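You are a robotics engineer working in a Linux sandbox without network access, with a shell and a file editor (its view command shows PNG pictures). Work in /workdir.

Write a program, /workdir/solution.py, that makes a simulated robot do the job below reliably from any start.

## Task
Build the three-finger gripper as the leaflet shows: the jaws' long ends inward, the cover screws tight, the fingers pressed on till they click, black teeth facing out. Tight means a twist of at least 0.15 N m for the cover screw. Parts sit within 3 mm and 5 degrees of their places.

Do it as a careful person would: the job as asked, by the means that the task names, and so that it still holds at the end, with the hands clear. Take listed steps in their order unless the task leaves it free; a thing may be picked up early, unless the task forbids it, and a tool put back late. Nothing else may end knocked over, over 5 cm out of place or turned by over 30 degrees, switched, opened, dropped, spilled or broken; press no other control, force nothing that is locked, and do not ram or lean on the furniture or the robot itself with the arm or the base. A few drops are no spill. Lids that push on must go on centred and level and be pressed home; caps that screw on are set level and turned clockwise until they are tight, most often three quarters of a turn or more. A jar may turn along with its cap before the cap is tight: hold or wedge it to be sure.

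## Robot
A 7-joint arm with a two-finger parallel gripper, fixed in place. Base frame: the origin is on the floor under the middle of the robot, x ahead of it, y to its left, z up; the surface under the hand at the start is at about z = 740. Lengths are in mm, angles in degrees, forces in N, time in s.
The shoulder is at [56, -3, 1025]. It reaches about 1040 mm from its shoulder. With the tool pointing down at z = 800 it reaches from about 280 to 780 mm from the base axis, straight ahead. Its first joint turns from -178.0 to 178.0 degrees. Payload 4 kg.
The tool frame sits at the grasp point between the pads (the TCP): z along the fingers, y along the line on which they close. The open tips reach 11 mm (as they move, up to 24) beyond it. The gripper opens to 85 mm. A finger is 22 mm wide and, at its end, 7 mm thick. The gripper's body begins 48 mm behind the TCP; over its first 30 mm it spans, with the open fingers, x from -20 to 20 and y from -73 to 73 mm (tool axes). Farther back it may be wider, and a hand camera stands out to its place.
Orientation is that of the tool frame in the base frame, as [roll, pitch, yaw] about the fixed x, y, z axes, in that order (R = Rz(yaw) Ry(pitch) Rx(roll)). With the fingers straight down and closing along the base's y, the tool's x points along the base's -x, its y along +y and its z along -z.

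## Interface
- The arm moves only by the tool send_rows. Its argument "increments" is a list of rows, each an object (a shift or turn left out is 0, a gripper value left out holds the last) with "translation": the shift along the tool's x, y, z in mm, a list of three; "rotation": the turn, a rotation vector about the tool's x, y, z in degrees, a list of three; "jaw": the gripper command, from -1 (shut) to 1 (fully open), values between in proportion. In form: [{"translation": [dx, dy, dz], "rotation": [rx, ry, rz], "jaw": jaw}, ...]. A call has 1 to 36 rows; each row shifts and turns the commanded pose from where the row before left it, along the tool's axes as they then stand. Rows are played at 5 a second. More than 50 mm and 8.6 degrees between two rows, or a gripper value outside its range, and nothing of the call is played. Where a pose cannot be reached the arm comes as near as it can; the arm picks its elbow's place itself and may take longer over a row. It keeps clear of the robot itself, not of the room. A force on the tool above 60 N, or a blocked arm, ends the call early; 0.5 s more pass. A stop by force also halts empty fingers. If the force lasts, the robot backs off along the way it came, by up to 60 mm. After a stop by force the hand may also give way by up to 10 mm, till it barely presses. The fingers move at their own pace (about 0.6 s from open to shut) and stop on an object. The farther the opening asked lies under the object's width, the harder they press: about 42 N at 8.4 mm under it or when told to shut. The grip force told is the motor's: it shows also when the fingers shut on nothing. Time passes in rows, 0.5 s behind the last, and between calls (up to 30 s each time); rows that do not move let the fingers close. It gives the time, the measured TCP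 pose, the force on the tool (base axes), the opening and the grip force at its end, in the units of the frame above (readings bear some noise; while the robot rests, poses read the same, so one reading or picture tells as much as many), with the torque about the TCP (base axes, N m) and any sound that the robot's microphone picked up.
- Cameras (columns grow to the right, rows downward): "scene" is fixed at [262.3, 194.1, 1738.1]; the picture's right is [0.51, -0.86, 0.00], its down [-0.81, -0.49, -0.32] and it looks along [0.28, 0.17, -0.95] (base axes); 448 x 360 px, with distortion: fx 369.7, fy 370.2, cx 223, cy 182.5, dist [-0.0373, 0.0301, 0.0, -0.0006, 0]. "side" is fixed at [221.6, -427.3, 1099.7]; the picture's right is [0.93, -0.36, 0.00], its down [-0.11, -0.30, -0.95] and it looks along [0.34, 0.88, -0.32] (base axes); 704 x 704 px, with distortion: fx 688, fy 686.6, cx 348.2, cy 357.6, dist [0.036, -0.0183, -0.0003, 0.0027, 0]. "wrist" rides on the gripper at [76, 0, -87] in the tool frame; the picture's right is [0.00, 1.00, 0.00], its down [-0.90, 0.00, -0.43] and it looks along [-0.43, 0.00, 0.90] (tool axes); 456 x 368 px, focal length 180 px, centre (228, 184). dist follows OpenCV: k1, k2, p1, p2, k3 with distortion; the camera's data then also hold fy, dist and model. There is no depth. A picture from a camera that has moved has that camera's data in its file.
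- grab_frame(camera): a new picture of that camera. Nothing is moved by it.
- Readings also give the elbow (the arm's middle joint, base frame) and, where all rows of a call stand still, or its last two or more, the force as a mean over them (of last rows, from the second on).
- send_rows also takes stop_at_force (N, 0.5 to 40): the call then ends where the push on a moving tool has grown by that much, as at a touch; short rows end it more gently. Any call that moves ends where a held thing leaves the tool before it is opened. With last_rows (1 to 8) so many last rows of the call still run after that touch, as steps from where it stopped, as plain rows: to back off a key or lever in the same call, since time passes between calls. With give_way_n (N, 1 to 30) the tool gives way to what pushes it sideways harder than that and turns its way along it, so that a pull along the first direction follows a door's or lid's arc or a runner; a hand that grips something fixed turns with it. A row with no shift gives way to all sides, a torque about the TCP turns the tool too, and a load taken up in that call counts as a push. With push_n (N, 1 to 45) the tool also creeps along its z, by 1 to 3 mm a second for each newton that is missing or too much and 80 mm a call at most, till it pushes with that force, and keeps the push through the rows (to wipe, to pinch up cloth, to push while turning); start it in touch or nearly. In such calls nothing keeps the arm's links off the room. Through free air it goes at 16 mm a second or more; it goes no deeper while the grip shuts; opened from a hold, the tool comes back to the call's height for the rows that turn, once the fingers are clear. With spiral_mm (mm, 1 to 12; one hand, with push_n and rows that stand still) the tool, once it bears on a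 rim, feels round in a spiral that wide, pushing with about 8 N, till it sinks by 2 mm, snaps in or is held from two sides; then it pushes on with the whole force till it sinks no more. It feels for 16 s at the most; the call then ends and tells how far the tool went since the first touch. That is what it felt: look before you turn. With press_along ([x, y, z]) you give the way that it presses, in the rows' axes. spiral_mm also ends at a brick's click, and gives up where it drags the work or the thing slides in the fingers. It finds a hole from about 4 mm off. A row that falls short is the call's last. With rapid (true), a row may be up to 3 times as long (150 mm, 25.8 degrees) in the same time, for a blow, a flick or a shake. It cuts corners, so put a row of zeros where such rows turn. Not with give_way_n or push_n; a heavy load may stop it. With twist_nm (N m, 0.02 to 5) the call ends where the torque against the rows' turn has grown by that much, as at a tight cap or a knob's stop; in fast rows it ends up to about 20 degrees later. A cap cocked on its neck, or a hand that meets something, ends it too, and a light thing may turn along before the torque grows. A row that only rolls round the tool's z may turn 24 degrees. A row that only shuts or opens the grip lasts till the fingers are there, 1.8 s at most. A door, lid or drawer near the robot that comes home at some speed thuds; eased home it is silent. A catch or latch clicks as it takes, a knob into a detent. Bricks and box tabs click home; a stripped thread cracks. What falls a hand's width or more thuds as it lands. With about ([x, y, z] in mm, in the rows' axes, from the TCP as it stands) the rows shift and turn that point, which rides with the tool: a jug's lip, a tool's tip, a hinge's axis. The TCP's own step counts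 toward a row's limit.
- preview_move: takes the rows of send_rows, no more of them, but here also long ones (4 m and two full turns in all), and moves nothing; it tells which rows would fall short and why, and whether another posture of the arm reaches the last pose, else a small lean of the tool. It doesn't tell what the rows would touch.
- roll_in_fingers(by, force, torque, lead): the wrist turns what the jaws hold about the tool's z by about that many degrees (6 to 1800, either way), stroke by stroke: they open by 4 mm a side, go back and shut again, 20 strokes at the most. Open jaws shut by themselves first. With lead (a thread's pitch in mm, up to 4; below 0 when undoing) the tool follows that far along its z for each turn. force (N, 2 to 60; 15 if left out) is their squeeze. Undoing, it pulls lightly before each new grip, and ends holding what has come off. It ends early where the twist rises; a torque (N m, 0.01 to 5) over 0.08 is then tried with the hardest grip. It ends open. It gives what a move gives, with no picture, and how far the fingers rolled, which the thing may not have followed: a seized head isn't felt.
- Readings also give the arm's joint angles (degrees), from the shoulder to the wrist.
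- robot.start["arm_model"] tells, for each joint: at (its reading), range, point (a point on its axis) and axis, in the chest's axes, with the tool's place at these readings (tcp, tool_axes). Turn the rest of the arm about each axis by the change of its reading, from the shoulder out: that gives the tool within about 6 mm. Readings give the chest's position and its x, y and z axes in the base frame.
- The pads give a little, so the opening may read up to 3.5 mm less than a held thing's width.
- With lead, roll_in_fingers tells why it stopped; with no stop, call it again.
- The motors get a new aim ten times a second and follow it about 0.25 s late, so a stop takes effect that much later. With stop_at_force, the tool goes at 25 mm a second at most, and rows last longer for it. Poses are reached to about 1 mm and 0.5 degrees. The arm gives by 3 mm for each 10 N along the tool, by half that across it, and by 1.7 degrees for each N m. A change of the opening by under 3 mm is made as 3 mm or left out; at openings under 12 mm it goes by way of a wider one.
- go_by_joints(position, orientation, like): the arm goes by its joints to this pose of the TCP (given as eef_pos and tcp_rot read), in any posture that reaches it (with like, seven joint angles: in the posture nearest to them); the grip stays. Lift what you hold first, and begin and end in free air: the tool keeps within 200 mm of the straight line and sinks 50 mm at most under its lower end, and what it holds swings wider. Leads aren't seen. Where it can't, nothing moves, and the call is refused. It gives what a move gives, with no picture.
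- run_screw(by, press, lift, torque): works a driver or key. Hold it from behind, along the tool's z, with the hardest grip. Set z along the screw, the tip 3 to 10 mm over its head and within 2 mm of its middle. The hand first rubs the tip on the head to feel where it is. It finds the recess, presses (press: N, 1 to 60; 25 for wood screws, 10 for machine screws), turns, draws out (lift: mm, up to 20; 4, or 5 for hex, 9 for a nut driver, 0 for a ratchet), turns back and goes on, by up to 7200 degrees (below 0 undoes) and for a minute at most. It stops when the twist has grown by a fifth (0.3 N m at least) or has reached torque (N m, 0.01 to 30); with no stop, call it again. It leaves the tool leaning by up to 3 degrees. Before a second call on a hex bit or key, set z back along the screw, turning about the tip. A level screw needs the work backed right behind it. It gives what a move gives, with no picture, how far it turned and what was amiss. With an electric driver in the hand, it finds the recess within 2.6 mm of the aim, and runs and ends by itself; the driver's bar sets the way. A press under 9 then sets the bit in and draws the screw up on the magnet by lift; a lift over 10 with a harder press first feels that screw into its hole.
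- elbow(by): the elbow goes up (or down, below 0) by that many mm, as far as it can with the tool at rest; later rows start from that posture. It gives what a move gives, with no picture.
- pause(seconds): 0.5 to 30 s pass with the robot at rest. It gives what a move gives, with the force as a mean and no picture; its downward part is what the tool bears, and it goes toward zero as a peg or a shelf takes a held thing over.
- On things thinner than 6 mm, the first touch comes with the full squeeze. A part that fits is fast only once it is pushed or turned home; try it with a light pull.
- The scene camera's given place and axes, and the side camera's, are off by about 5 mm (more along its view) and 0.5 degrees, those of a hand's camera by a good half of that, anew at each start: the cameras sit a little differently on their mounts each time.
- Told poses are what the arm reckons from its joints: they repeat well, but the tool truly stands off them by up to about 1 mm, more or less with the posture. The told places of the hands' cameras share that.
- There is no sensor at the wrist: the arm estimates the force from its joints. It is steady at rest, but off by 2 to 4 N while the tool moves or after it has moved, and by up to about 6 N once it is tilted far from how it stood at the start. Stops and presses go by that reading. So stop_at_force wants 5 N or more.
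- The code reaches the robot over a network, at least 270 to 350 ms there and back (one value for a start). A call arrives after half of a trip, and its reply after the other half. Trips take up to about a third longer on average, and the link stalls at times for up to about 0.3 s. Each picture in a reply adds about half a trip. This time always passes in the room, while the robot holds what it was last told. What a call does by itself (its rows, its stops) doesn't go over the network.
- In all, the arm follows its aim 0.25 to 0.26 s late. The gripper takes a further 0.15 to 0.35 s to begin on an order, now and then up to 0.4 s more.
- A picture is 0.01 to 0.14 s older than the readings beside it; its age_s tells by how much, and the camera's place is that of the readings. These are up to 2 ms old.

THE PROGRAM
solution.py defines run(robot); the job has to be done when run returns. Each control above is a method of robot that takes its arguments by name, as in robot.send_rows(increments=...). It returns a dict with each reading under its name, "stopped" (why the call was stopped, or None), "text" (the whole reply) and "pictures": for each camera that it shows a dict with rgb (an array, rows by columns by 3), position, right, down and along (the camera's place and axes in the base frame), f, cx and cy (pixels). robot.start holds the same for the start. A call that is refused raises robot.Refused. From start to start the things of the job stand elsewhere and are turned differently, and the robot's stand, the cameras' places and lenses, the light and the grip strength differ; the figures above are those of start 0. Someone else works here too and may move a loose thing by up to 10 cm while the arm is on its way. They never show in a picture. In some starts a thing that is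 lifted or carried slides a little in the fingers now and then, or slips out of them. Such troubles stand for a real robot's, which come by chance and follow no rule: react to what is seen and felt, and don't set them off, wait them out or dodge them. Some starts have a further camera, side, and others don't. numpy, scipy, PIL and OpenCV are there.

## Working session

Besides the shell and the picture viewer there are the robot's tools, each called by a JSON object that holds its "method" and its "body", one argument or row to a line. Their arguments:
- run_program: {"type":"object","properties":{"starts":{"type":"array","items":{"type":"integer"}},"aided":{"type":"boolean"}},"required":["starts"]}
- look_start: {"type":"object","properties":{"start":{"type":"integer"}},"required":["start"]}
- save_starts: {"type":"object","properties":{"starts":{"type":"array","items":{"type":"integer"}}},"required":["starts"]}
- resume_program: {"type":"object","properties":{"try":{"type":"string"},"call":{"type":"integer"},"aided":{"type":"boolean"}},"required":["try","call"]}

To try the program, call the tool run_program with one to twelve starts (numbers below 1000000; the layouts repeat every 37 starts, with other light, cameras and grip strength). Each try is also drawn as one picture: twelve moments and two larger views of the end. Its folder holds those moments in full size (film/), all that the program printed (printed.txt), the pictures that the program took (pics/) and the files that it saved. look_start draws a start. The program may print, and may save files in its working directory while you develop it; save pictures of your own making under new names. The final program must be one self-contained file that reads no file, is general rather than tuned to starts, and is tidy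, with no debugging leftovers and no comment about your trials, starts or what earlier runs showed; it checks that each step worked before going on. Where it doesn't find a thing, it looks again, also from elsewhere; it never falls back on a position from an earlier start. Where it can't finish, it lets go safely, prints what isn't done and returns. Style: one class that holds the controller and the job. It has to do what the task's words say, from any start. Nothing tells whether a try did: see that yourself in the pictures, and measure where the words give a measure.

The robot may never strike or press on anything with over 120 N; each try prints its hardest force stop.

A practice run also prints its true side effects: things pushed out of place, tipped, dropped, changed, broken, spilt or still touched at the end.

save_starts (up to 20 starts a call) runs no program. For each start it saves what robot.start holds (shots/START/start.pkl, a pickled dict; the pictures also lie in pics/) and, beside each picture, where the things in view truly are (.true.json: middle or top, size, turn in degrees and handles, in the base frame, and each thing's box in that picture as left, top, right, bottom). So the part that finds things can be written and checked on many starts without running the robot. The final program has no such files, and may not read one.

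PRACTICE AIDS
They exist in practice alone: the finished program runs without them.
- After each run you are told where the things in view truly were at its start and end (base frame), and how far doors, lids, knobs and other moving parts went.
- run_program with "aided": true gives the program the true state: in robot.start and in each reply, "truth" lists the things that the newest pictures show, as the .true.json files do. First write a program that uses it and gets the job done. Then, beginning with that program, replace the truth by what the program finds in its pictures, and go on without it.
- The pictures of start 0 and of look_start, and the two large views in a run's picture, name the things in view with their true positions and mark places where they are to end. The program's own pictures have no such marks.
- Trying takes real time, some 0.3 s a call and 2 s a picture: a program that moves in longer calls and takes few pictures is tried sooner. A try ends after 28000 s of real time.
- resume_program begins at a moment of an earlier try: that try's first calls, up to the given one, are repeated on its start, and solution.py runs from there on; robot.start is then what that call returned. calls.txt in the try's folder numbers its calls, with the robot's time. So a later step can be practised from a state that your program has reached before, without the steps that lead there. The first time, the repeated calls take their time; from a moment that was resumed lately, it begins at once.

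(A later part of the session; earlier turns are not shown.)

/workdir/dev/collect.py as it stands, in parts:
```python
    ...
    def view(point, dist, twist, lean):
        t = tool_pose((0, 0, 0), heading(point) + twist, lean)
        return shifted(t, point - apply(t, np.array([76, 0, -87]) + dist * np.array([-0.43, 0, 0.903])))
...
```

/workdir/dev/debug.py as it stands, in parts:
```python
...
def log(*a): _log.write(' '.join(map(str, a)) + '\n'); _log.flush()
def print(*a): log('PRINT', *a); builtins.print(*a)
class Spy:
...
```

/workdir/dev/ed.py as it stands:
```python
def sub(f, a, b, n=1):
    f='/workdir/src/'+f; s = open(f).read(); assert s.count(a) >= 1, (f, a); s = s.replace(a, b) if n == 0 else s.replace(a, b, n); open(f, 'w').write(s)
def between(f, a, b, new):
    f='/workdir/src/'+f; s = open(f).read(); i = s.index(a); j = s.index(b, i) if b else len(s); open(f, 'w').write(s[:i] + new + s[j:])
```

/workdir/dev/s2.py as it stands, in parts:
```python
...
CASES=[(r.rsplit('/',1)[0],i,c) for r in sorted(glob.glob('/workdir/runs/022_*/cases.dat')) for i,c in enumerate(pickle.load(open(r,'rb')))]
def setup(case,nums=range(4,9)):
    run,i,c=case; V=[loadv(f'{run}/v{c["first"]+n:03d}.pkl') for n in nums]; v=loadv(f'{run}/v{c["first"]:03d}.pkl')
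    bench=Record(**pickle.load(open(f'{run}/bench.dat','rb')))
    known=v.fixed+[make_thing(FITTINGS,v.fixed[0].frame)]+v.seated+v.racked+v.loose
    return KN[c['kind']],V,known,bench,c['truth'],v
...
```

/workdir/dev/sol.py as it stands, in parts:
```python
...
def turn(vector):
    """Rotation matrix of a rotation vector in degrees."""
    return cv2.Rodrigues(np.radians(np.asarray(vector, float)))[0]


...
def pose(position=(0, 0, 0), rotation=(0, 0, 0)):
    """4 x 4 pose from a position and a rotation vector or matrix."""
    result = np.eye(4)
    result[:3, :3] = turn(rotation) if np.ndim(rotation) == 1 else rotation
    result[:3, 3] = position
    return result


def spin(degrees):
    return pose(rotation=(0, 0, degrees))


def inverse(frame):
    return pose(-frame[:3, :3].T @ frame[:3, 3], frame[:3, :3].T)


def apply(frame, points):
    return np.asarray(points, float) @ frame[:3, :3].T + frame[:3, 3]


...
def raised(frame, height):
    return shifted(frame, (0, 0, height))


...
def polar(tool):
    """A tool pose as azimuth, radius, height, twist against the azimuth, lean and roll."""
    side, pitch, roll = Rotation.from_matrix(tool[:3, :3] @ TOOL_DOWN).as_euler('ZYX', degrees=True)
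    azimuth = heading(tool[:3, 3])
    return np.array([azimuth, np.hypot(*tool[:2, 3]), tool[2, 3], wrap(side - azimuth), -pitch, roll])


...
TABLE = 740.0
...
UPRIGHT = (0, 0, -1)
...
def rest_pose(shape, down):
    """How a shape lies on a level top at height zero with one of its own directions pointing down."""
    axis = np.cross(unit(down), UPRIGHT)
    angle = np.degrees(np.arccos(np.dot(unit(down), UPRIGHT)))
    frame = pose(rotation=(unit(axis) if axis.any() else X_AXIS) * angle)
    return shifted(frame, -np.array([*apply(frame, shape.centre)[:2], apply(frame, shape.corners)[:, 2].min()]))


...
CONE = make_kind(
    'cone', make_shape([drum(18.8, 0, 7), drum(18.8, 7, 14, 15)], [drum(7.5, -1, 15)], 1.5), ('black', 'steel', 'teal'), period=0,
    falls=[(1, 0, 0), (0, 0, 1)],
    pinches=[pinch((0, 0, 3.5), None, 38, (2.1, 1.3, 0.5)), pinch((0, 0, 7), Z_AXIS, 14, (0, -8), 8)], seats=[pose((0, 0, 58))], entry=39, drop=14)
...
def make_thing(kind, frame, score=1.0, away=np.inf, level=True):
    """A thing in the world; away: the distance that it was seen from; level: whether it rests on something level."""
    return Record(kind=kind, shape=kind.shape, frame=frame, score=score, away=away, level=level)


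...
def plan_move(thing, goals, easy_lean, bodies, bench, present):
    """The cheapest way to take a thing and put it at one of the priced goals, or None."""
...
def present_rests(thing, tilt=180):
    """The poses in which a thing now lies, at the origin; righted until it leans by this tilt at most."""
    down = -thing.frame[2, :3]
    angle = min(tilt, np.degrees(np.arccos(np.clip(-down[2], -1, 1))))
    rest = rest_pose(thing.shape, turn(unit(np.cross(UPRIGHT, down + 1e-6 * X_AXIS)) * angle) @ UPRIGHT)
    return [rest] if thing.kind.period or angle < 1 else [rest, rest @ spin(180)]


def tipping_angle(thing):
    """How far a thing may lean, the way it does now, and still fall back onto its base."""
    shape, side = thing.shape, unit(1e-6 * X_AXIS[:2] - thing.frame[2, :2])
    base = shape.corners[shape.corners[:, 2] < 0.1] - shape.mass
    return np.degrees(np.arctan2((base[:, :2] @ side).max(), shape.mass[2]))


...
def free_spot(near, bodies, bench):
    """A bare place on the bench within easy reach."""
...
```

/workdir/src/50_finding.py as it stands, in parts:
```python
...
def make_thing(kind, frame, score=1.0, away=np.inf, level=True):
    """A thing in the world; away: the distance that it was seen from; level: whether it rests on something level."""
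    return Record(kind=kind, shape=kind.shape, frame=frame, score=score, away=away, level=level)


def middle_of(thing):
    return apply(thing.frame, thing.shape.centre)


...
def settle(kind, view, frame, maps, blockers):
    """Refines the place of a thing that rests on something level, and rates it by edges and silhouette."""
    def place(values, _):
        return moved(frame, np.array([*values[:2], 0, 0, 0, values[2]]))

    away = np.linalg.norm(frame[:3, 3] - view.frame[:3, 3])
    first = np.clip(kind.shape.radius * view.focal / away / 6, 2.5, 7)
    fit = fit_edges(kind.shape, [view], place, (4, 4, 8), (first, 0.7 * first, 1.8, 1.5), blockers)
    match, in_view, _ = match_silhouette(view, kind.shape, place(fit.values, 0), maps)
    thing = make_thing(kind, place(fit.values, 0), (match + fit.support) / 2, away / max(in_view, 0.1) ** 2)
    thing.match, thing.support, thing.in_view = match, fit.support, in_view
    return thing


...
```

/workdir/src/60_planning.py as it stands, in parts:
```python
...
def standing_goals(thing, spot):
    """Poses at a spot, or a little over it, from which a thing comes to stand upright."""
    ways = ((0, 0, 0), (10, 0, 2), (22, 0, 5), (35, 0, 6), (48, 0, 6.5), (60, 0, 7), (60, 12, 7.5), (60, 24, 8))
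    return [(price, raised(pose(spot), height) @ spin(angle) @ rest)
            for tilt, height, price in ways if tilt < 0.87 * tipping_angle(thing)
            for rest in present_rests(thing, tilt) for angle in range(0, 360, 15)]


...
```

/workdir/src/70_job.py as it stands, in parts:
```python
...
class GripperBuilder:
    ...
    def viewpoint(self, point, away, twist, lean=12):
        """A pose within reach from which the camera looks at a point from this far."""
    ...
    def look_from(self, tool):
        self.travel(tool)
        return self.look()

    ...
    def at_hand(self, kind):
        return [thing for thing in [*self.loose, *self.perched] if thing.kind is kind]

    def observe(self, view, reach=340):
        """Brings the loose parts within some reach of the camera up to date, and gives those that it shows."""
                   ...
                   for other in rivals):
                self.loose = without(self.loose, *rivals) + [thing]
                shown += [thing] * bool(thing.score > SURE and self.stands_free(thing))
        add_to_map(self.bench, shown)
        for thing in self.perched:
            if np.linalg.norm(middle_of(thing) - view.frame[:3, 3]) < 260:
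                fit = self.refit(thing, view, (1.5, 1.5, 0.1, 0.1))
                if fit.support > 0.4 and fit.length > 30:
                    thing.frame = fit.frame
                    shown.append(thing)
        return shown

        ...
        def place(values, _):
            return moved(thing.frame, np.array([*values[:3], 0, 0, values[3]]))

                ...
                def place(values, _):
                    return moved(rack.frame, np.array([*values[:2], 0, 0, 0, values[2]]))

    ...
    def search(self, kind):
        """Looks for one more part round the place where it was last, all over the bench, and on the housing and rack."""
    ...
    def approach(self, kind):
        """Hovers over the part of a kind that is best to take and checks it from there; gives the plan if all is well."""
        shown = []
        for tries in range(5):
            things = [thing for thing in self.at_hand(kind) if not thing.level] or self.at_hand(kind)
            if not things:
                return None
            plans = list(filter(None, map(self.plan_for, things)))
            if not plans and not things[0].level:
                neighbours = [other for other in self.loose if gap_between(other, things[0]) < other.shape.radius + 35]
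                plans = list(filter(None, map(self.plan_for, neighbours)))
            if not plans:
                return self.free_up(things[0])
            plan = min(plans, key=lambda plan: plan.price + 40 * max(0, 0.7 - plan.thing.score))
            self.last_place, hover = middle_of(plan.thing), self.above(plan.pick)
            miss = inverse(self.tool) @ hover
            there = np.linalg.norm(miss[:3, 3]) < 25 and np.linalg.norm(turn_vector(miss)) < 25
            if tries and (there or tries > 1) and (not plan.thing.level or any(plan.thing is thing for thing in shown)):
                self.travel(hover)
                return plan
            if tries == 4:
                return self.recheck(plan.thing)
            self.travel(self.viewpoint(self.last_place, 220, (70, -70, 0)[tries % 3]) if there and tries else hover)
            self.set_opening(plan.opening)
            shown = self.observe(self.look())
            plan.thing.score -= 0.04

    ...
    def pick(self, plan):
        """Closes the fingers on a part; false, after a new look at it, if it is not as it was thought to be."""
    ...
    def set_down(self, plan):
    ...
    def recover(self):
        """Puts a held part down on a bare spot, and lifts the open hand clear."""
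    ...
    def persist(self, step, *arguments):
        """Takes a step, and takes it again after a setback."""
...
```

View /workdir/view/a.png

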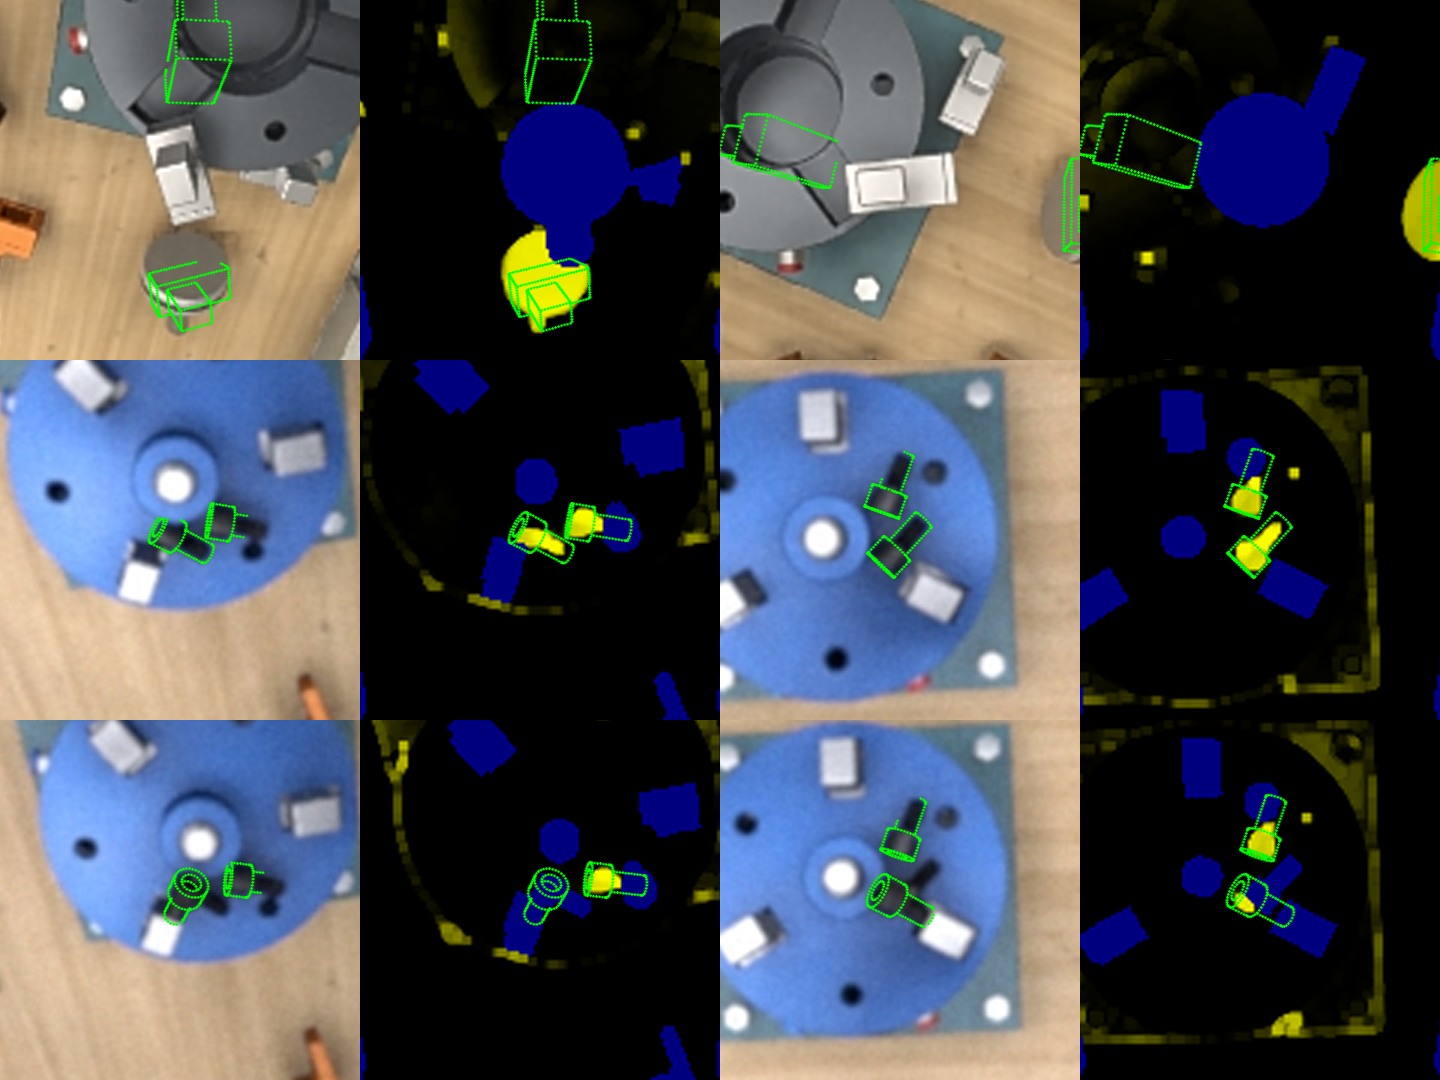

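```bash
cd /workdir/dev; python3 - <<'EOF'
from s5 import *
import sol
kind,V,known,bench,t,v=setup(CASES[14],[8]); spot=free_spot(np.array(t['centre']),known,bench); x=make_thing(CONE,pose(spot)@CONE.rests[2]); print(tipping_angle(x), CONE.shape.mass)
for tl in (68,66,64,62,60):
    for h in (0,2,4,6,9,12,15):
        G=[(0,raised(pose(spot),h)@spin(a)@r) for r in present_rests(x,tl) for a in range(0,360,15)]
        p=plan_move(x,G,32,known,bench,V[0].hand.frame)
        if p: print(tl,h,round(p.price,1),polar(p.pick)[3:],polar(p.goal@inverse(p.grip))[3:],apply(p.grip,p.hold.point)); break
EOF
```

```text
71.11385572636095 [0.17 0.06 6.37]
68 0 12.4 [-106.9  -50.    -0. ] [-95.66  62.     0.  ] [ 8.    0.   21.17]
66 0 13.0 [-106.9  -50.    -0. ] [-95.67  64.     0.  ] [ 8.    0.   21.17]
64 4 12.9 [-106.9  -50.    -0. ] [-95.67  66.     0.  ] [ 8.    0.   21.17]
62 9 12.6 [-106.96  -50.     -0.  ] [-95.59  68.     0.  ] [ 8.    0.   20.37]
60 12 13.6 [-106.9  -50.    -0. ] [-95.66  70.     0.  ] [ 8.    0.   21.17]
```

```bash
cd /workdir/dev; python3 - <<'EOF'
from ed import *
sub('50_finding.py',"""    thing = make_thing(kind, place(fit.values, 0), (match + fit.support) / 2, away / max(in_view, 0.1) ** 2)
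    thing.match, thing.support, thing.in_view = match, fit.support, in_view
""","""    steepness = (view.frame[2, 3] - TABLE) / away
    thing = make_thing(kind, place(fit.values, 0), (match + fit.support) / 2, away / steepness / max(in_view, 0.1) ** 2)
    thing.match, thing.in_view = match, in_view
""")
sub('50_finding.py',"away: the distance that it was seen from; level","away: how poor the view of it was, as a distance;\n    level")
f='70_job.py'
sub(f,"                    thing.frame = fit.frame\n","                    thing.frame, thing.away = fit.frame, 0\n")
sub(f,"""            if tries and (there or tries > 1) and (not plan.thing.level or any(plan.thing is thing for thing in shown)):
""","""            seen = any(plan.thing is thing for thing in shown) or not plan.thing.level
            if seen and (tries > 1 or (there and plan.thing.away < 280)):
""")
sub('60_planning.py',"ways = ((0, 0, 0), (10, 0, 2), (22, 0, 5), (35, 0, 6), (48, 0, 6.5), (60, 0, 7), (60, 12, 7.5), (60, 24, 8))","ways = ((0, 0, 0), (10, 0, 2), (22, 0, 5), (35, 0, 6), (48, 0, 6.5), (66, 0, 7))")
sub('60_planning.py',"if tilt < 0.87 * tipping_angle(thing)","if tilt < tipping_angle(thing) - 4.5")
EOF
cat > e_cone.py <<'EOF'
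WAY = [0, 0]
def standing_goals(thing, spot):
    rest = rest_pose(thing.shape, turn((0, -WAY[0], 0)) @ UPRIGHT)
    return [(0, raised(pose(spot), WAY[1]) @ spin(a) @ r) for r in (rest, rest @ spin(180)) for a in range(0, 360, 15)]
class Cone(Debug):
    def free_seats(s, k): return []
    def build(s):
        s.persist(s.survey); n = int(np.asarray(s.robot.start['pictures']['wrist']['rgb'], float).sum()) % 5
        variants = [(66, 0), (64, 4), (68, 0), (62, 9), (66, 0)]; last = None
        for step in range(14):
            try:
                if s.lost or not s.at_hand(CONE): s.search(CONE)
                s.observe(s.look_from(s.viewpoint(middle_of(s.at_hand(CONE)[0]), 230, 0)), 400)
                t = [t for t in s.robot.truth if 'cone' in t['name']][0]
                if last: builtins.print(last, '->', t['tilt'])
                up = t['tilt'] < 45; WAY[:] = (108, 0) if up else variants[n % 5]; last = None
                plan = s.approach(CONE)
                if plan and s.pick(plan):
                    s.set_down(plan)
                    if plan.end == 'standing' and not up: n += 1; last = tuple(WAY)
            except RuntimeError as e: log('SETBACK', e); s.recover()
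def run(robot):
    g = Cone(Spy(robot))
    try: g.run()
    except Exception: log(traceback.format_exc()); builtins.print(traceback.format_exc()[-500:])
EOF
python3 build.py skip.py debug.py e_cone.py
```

```text
1718 lines
```

{"method": "run_program", "body": {
  "starts": [6,34,4],
  "aided": true
}}

```text
start 6: the program ran to its end; ended at 756 s after 358 calls; force stops 0; side effects: none; picture: runs/024_start6/film.png
truly, at the start (base frame, mm): gripper piston middle [381.0, 424.0, 772.0], turned -85.0 degrees; bronze gland ring middle [454.0, 641.0, 744.0], turned -144.0 degrees; wedge cone middle [481.0, 426.0, 747.0], turned -115.0 degrees; gripper cover middle [634.0, 550.0, 750.0], turned -45.0 degrees; base jaw middle [669.0, 253.0, 757.0], turned -86.0 degrees; base jaw middle [602.0, 95.0, 757.0], turned 71.0 degrees; base jaw middle [430.0, 254.0, 757.0], turned -24.0 degrees; gripper finger middle [579.0, 405.0, 750.0], turned 59.0 degrees; cover screw middle [700.0, 142.0, 773.0], turned -90.0 degrees; gripper finger middle [526.0, 29.0, 750.0], turned 104.0 degrees; cover screw middle [700.0, 106.0, 773.0], turned -90.0 degrees; gripper finger middle [446.0, 110.0, 750.0], turned -78.0 degrees; cover screw middle [700.0, 70.0, 773.0], turned -90.0 degrees
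truly, at the end (base frame, mm): gripper piston middle [381.0, 424.0, 772.0], turned -85.0 degrees; bronze gland ring middle [454.0, 641.0, 744.0], turned -144.0 degrees; wedge cone middle [284.0, 557.0, 747.0], turned 36.0 degrees; gripper cover middle [634.0, 550.0, 750.0], turned -45.0 degrees; base jaw middle [669.0, 253.0, 757.0], turned -86.0 degrees; base jaw middle [602.0, 95.0, 757.0], turned 71.0 degrees; base jaw middle [430.0, 254.0, 757.0], turned -24.0 degrees; gripper finger middle [579.0, 405.0, 750.0], turned 59.0 degrees; cover screw middle [700.0, 142.0, 773.0], turned -90.0 degrees; gripper finger middle [526.0, 29.0, 750.0], turned 104.0 degrees; cover screw middle [700.0, 106.0, 773.0], turned -90.0 degrees; gripper finger middle [446.0, 110.0, 750.0], turned -78.0 degrees; cover screw middle [700.0, 70.0, 773.0], turned -90.0 degrees
Not done: 1 piston not fitted, 1 gland ring not fitted, 1 cone not fitted, 3 jaw not fitted, 1 cover not fitted, 3 screw not fitted, 3 finger not fitted, 3 screw not tight.

start 34: the program ran to its end; ended at 675 s after 347 calls; force stops 0; side effects: none; picture: runs/024_start34/film.png
truly, at the start (base frame, mm): gripper piston middle [507.0, 537.0, 772.0], turned -150.0 degrees; bronze gland ring middle [443.0, 671.0, 744.0], turned 81.0 degrees; wedge cone middle [635.0, 618.0, 747.0], turned -140.0 degrees; gripper cover middle [422.0, 330.0, 750.0], turned 61.0 degrees; base jaw middle [810.0, 145.0, 757.0], turned 57.0 degrees; base jaw middle [319.0, 132.0, 757.0], turned -76.0 degrees; base jaw middle [526.0, -48.0, 757.0], turned 90.0 degrees; gripper finger middle [442.0, 187.0, 750.0], turned 73.0 degrees; cover screw middle [700.0, 142.0, 773.0], turned -90.0 degrees;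 gripper finger middle [342.0, 203.0, 750.0], turned -104.0 degrees; cover screw middle [700.0, 106.0, 773.0], turned -90.0 degrees; gripper finger middle [514.0, 112.0, 750.0], turned -153.0 degrees; cover screw middle [700.0, 70.0, 773.0], turned -90.0 degrees; yellow t-handle hex key middle [700.0, 8.0, 800.0], turned -180.0 degrees
truly, at the end (base frame, mm): gripper piston middle [507.0, 537.0, 772.0], turned -150.0 degrees; bronze gland ring middle [443.0, 671.0, 744.0], turned 81.0 degrees; wedge cone middle [312.0, 481.0, 747.0], turned -78.0 degrees; gripper cover middle [422.0, 330.0, 750.0], turned 61.0 degrees; base jaw middle [810.0, 145.0, 757.0], turned 57.0 degrees; base jaw middle [319.0, 132.0, 757.0], turned -76.0 degrees; base jaw middle [526.0, -48.0, 757.0], turned 90.0 degrees; gripper finger middle [442.0, 187.0, 750.0], turned 73.0 degrees; cover screw middle [700.0, 142.0, 773.0], turned -90.0 degrees; gripper finger middle [342.0, 203.0, 750.0], turned -104.0 degrees; cover screw middle [700.0, 106.0, 773.0], turned -90.0 degrees; gripper finger middle [514.0, 112.0, 750.0], turned -153.0 degrees; cover screw middle [700.0, 70.0, 773.0], turned -90.0 degrees
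Not done: 1 piston not fitted, 1 gland ring not fitted, 1 cone not fitted, 3 jaw not fitted, 1 cover not fitted, 3 screw not fitted, 3 finger not fitted, 3 screw not tight.

start 4: the program ran to its end; ended at 687 s after 346 calls; force stops 0; side effects: none; picture: runs/024_start4/film.png
truly, at the start (base frame, mm): gripper piston middle [621.0, 401.0, 772.0], turned 166.0 degrees; bronze gland ring middle [442.0, 238.0, 744.0], turned 125.0 degrees; wedge cone middle [397.0, 348.0, 747.0], turned 79.0 degrees; gripper cover middle [624.0, 248.0, 750.0], turned 109.0 degrees; base jaw middle [444.0, -91.0, 757.0], turned 157.0 degrees; base jaw middle [452.0, -196.0, 757.0], turned 124.0 degrees; base jaw middle [597.0, -381.0, 757.0], turned -144.0 degrees; gripper finger middle [612.0, -196.0, 750.0], turned -169.0 degrees; cover screw middle [700.0, -158.0, 773.0], turned -90.0 degrees; gripper finger middle [746.0, 103.0, 750.0], turned -26.0 degrees; cover screw middle [700.0, -194.0, 773.0], turned -90.0 degrees; gripper finger middle [441.0, -307.0, 750.0], turned 169.0 degrees; cover screw middle [700.0, -230.0, 773.0], turned -90.0 degrees; yellow t-handle hex key middle [700.0, -292.0, 800.0], turned -180.0 degrees
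truly, at the end (base frame, mm): gripper piston middle [621.0, 401.0, 772.0], turned 166.0 degrees; bronze gland ring middle [442.0, 238.0, 744.0], turned 125.0 degrees; wedge cone middle [389.0, 389.0, 747.0], turned -100.0 degrees; gripper cover middle [624.0, 248.0, 750.0], turned 109.0 degrees; base jaw middle [444.0, -91.0, 757.0], turned 157.0 degrees; base jaw middle [452.0, -196.0, 757.0], turned 124.0 degrees; base jaw middle [597.0, -381.0, 757.0], turned -144.0 degrees; gripper finger middle [612.0, -196.0, 750.0], turned -169.0 degrees; cover screw middle [700.0, -158.0, 773.0], turned -90.0 degrees; gripper finger middle [746.0, 103.0, 750.0], turned -26.0 degrees; cover screw middle [700.0, -194.0, 773.0], turned -90.0 degrees; gripper finger middle [441.0, -307.0, 750.0], turned 169.0 degrees; cover screw middle [700.0, -230.0, 773.0], turned -90.0 degrees
Not done: 1 piston not fitted, 1 gland ring not fitted, 1 cone not fitted, 3 jaw not fitted, 1 cover not fitted, 3 screw not fitted, 3 finger not fitted, 3 screw not tight.
```

```bash
cd /workdir && ls && ls dev src
```

```text
dev
pics
runs
shots
solution.py
src
start0
view
dev:
build.py
cal.pkl
col.pkl
collect.py
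d1.py
data.py
debug.py
det.pkl
drops.py
e0.py
e1.py
e2.py
e3.py
e4.py
e_cone.py
ed.py
ev.sh
full.py
geo.py
kin.py
lib0.py
m1.py
m2.py
m3.py
mosaic.py
mosaic2.py
p1.py
p2.py
prof.py
q1.py
reach.py
s1.py
s2.pkl
s2.py
s3.py
s4.py
s5.py
s6.py
show.py
skip.py
slips.py
sol.py
stats.py
stress.py
sv.py
t1.py
t2.py
t3.py
t4.py
t5.py
t6.py
t7.py
t8.py
t9.py
tile.py
vis0.py

src:
00_head.py
10_geo.py
20_arm.py
30_parts.py
40_vision.py
50_finding.py
55_strays.py
60_planning.py
70_job.py
```

```bash
cd /workdir/dev && cat e_cone.py; cat ev.sh; ./ev.sh 24 6 | head -60
```

```text
WAY = [0, 0]
def standing_goals(thing, spot):
    rest = rest_pose(thing.shape, turn((0, -WAY[0], 0)) @ UPRIGHT)
    return [(0, raised(pose(spot), WAY[1]) @ spin(a) @ r) for r in (rest, rest @ spin(180)) for a in range(0, 360, 15)]
class Cone(Debug):
    def free_seats(s, k): return []
    def build(s):
        s.persist(s.survey); n = int(np.asarray(s.robot.start['pictures']['wrist']['rgb'], float).sum()) % 5
        variants = [(66, 0), (64, 4), (68, 0), (62, 9), (66, 0)]; last = None
        for step in range(14):
            try:
                if s.lost or not s.at_hand(CONE): s.search(CONE)
                s.observe(s.look_from(s.viewpoint(middle_of(s.at_hand(CONE)[0]), 230, 0)), 400)
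                t = [t for t in s.robot.truth if 'cone' in t['name']][0]
                if last: builtins.print(last, '->', t['tilt'])
                up = t['tilt'] < 45; WAY[:] = (108, 0) if up else variants[n % 5]; last = None
                plan = s.approach(CONE)
                if plan and s.pick(plan):
                    s.set_down(plan)
                    if plan.end == 'standing' and not up: n += 1; last = tuple(WAY)
            except RuntimeError as e: log('SETBACK', e); s.recover()
def run(robot):
    g = Cone(Spy(robot))
    try: g.run()
    except Exception: log(traceback.format_exc()); builtins.print(traceback.format_exc()[-500:])
#!/bin/bash
# ev.sh run start from-pattern count : events after a pattern
grep -n -E "^(PICK|INSERT|SET DOWN|TESTDROP|SEARCH|EXAMINE|FREE|PRINT|FEEL|TIGHTEN|RECOVER|REFUSED|Trace|  stray)" /workdir/runs/$(printf %03d $1)_start$2/log.txt | sed -E 's/ +/ /g; s/pick \[.*\] place \[[^]]*\] //' | cut -c1-${W:-200}
81:EXAMINE cone [467.5 430.9 758.8]
99: stray [483.4 428.8 755. ] cone@[481.7 426.8 747.2] y38 tilt1 0.80
100: stray [516.4 395.8 866. ] cone@[525.1 393.3 858.2] y-94 tilt63 0.04
101:EXAMINED cone@[481.7 426.8 747.2] y38 tilt1 0.80 true [481.0, 426.0, 747.0] y-115.0 tilt0 err[0.7 0.8 0.2]
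114:PICK cone@[482. 426.9 747.2] y38 tilt1 score 0.76 lying price 17.2 w38/50/50 true [481.0, 426.0, 747.0] y-115.0 tilt0 err[1. 0.9 0.2]
122:SET DOWN
143:PICK cone@[272.5 534.7 747. ] y-0 tilt0 score 0.80 lying price 25.2 w38/50/50 true [272.0, 534.0, 747.0] y0.0 tilt0 err[0.5 0.7 0. ]
151:SET DOWN
171:PICK cone@[272.8 535. 747. ] y-0 tilt0 score 0.78 lying price 33.2 w38/50/50 true [273.0, 535.0, 747.0] y93.0 tilt0 err[-0.2 0. 0. ]
179:SET DOWN
199:PICK cone@[283.5 557.4 747. ] y-0 tilt0 score 0.79 lying price 41.2 w38/50/50 true [284.0, 557.0, 747.0] y-174.0 tilt0 err[-0.5 0.4 0. ]
207:SET DOWN
227:PICK cone@[284.5 557.4 747. ] y-0 tilt0 score 0.82 lying price 49.2 w38/50/50 true [284.0, 557.0, 747.0] y-81.0 tilt0 err[0.5 0.4 0. ]
235:SET DOWN
255:PICK cone@[284.1 557.5 747. ] y-0 tilt0 score 0.81 lying price 57.2 w38/50/50 true [284.0, 557.0, 747.0] y12.0 tilt0 err[0.1 0.5 0. ]
263:SET DOWN
283:PICK cone@[284.3 557.6 747. ] y-0 tilt0 score 0.80 lying price 65.2 w38/50/50 true [284.0, 557.0, 747.0] y105.0 tilt0 err[0.3 0.6 0. ]
291:SET DOWN
311:PICK cone@[283.9 557.4 747. ] y-0 tilt0 score 0.80 lying price 73.2 w38/50/50 true [284.0, 557.0, 747.0] y-162.0 tilt0 err[-0.1 0.4 0. ]
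319:SET DOWN
339:PICK cone@[284.6 557.2 747. ] y-0 tilt0 score 0.80 lying price 81.2 w38/50/50 true [285.0, 557.0, 747.0] y-69.0 tilt0 err[-0.4 0.2 0. ]
347:SET DOWN
367:PICK cone@[284.2 557.2 747. ] y-0 tilt0 score 0.79 lying price 89.2 w38/50/50 true [284.0, 557.0, 747.0] y24.0 tilt0 err[0.2 0.2 0. ]
375:SET DOWN
395:PICK cone@[284.2 556.3 747. ] y-0 tilt0 score 0.80 lying price 97.2 w38/50/50 true [284.0, 556.0, 747.0] y117.0 tilt0 err[0.2 0.3 0. ]
403:SET DOWN
423:PICK cone@[283.6 557.7 747. ] y-0 tilt0 score 0.79 lying price 105.2 w38/50/50 true [284.0, 557.0, 747.0] y-151.0 tilt0 err[-0.4 0.7 0. ]
431:SET DOWN
451:PICK cone@[284.8 556.7 747. ] y-0 tilt0 score 0.79 lying price 113.2 w38/50/50 true [284.0, 556.0, 747.0] y-57.0 tilt0 err[0.8 0.7 0. ]
459:SET DOWN
470:RECOVER
473:PRINT Not done: 1 piston not fitted, 1 gland ring not fitted, 1 cone not fitted, 3 jaw not fitted, 1 cover not fitted, 3 screw not fitted, 3 finger not fitted, 3 screw not tight.
```

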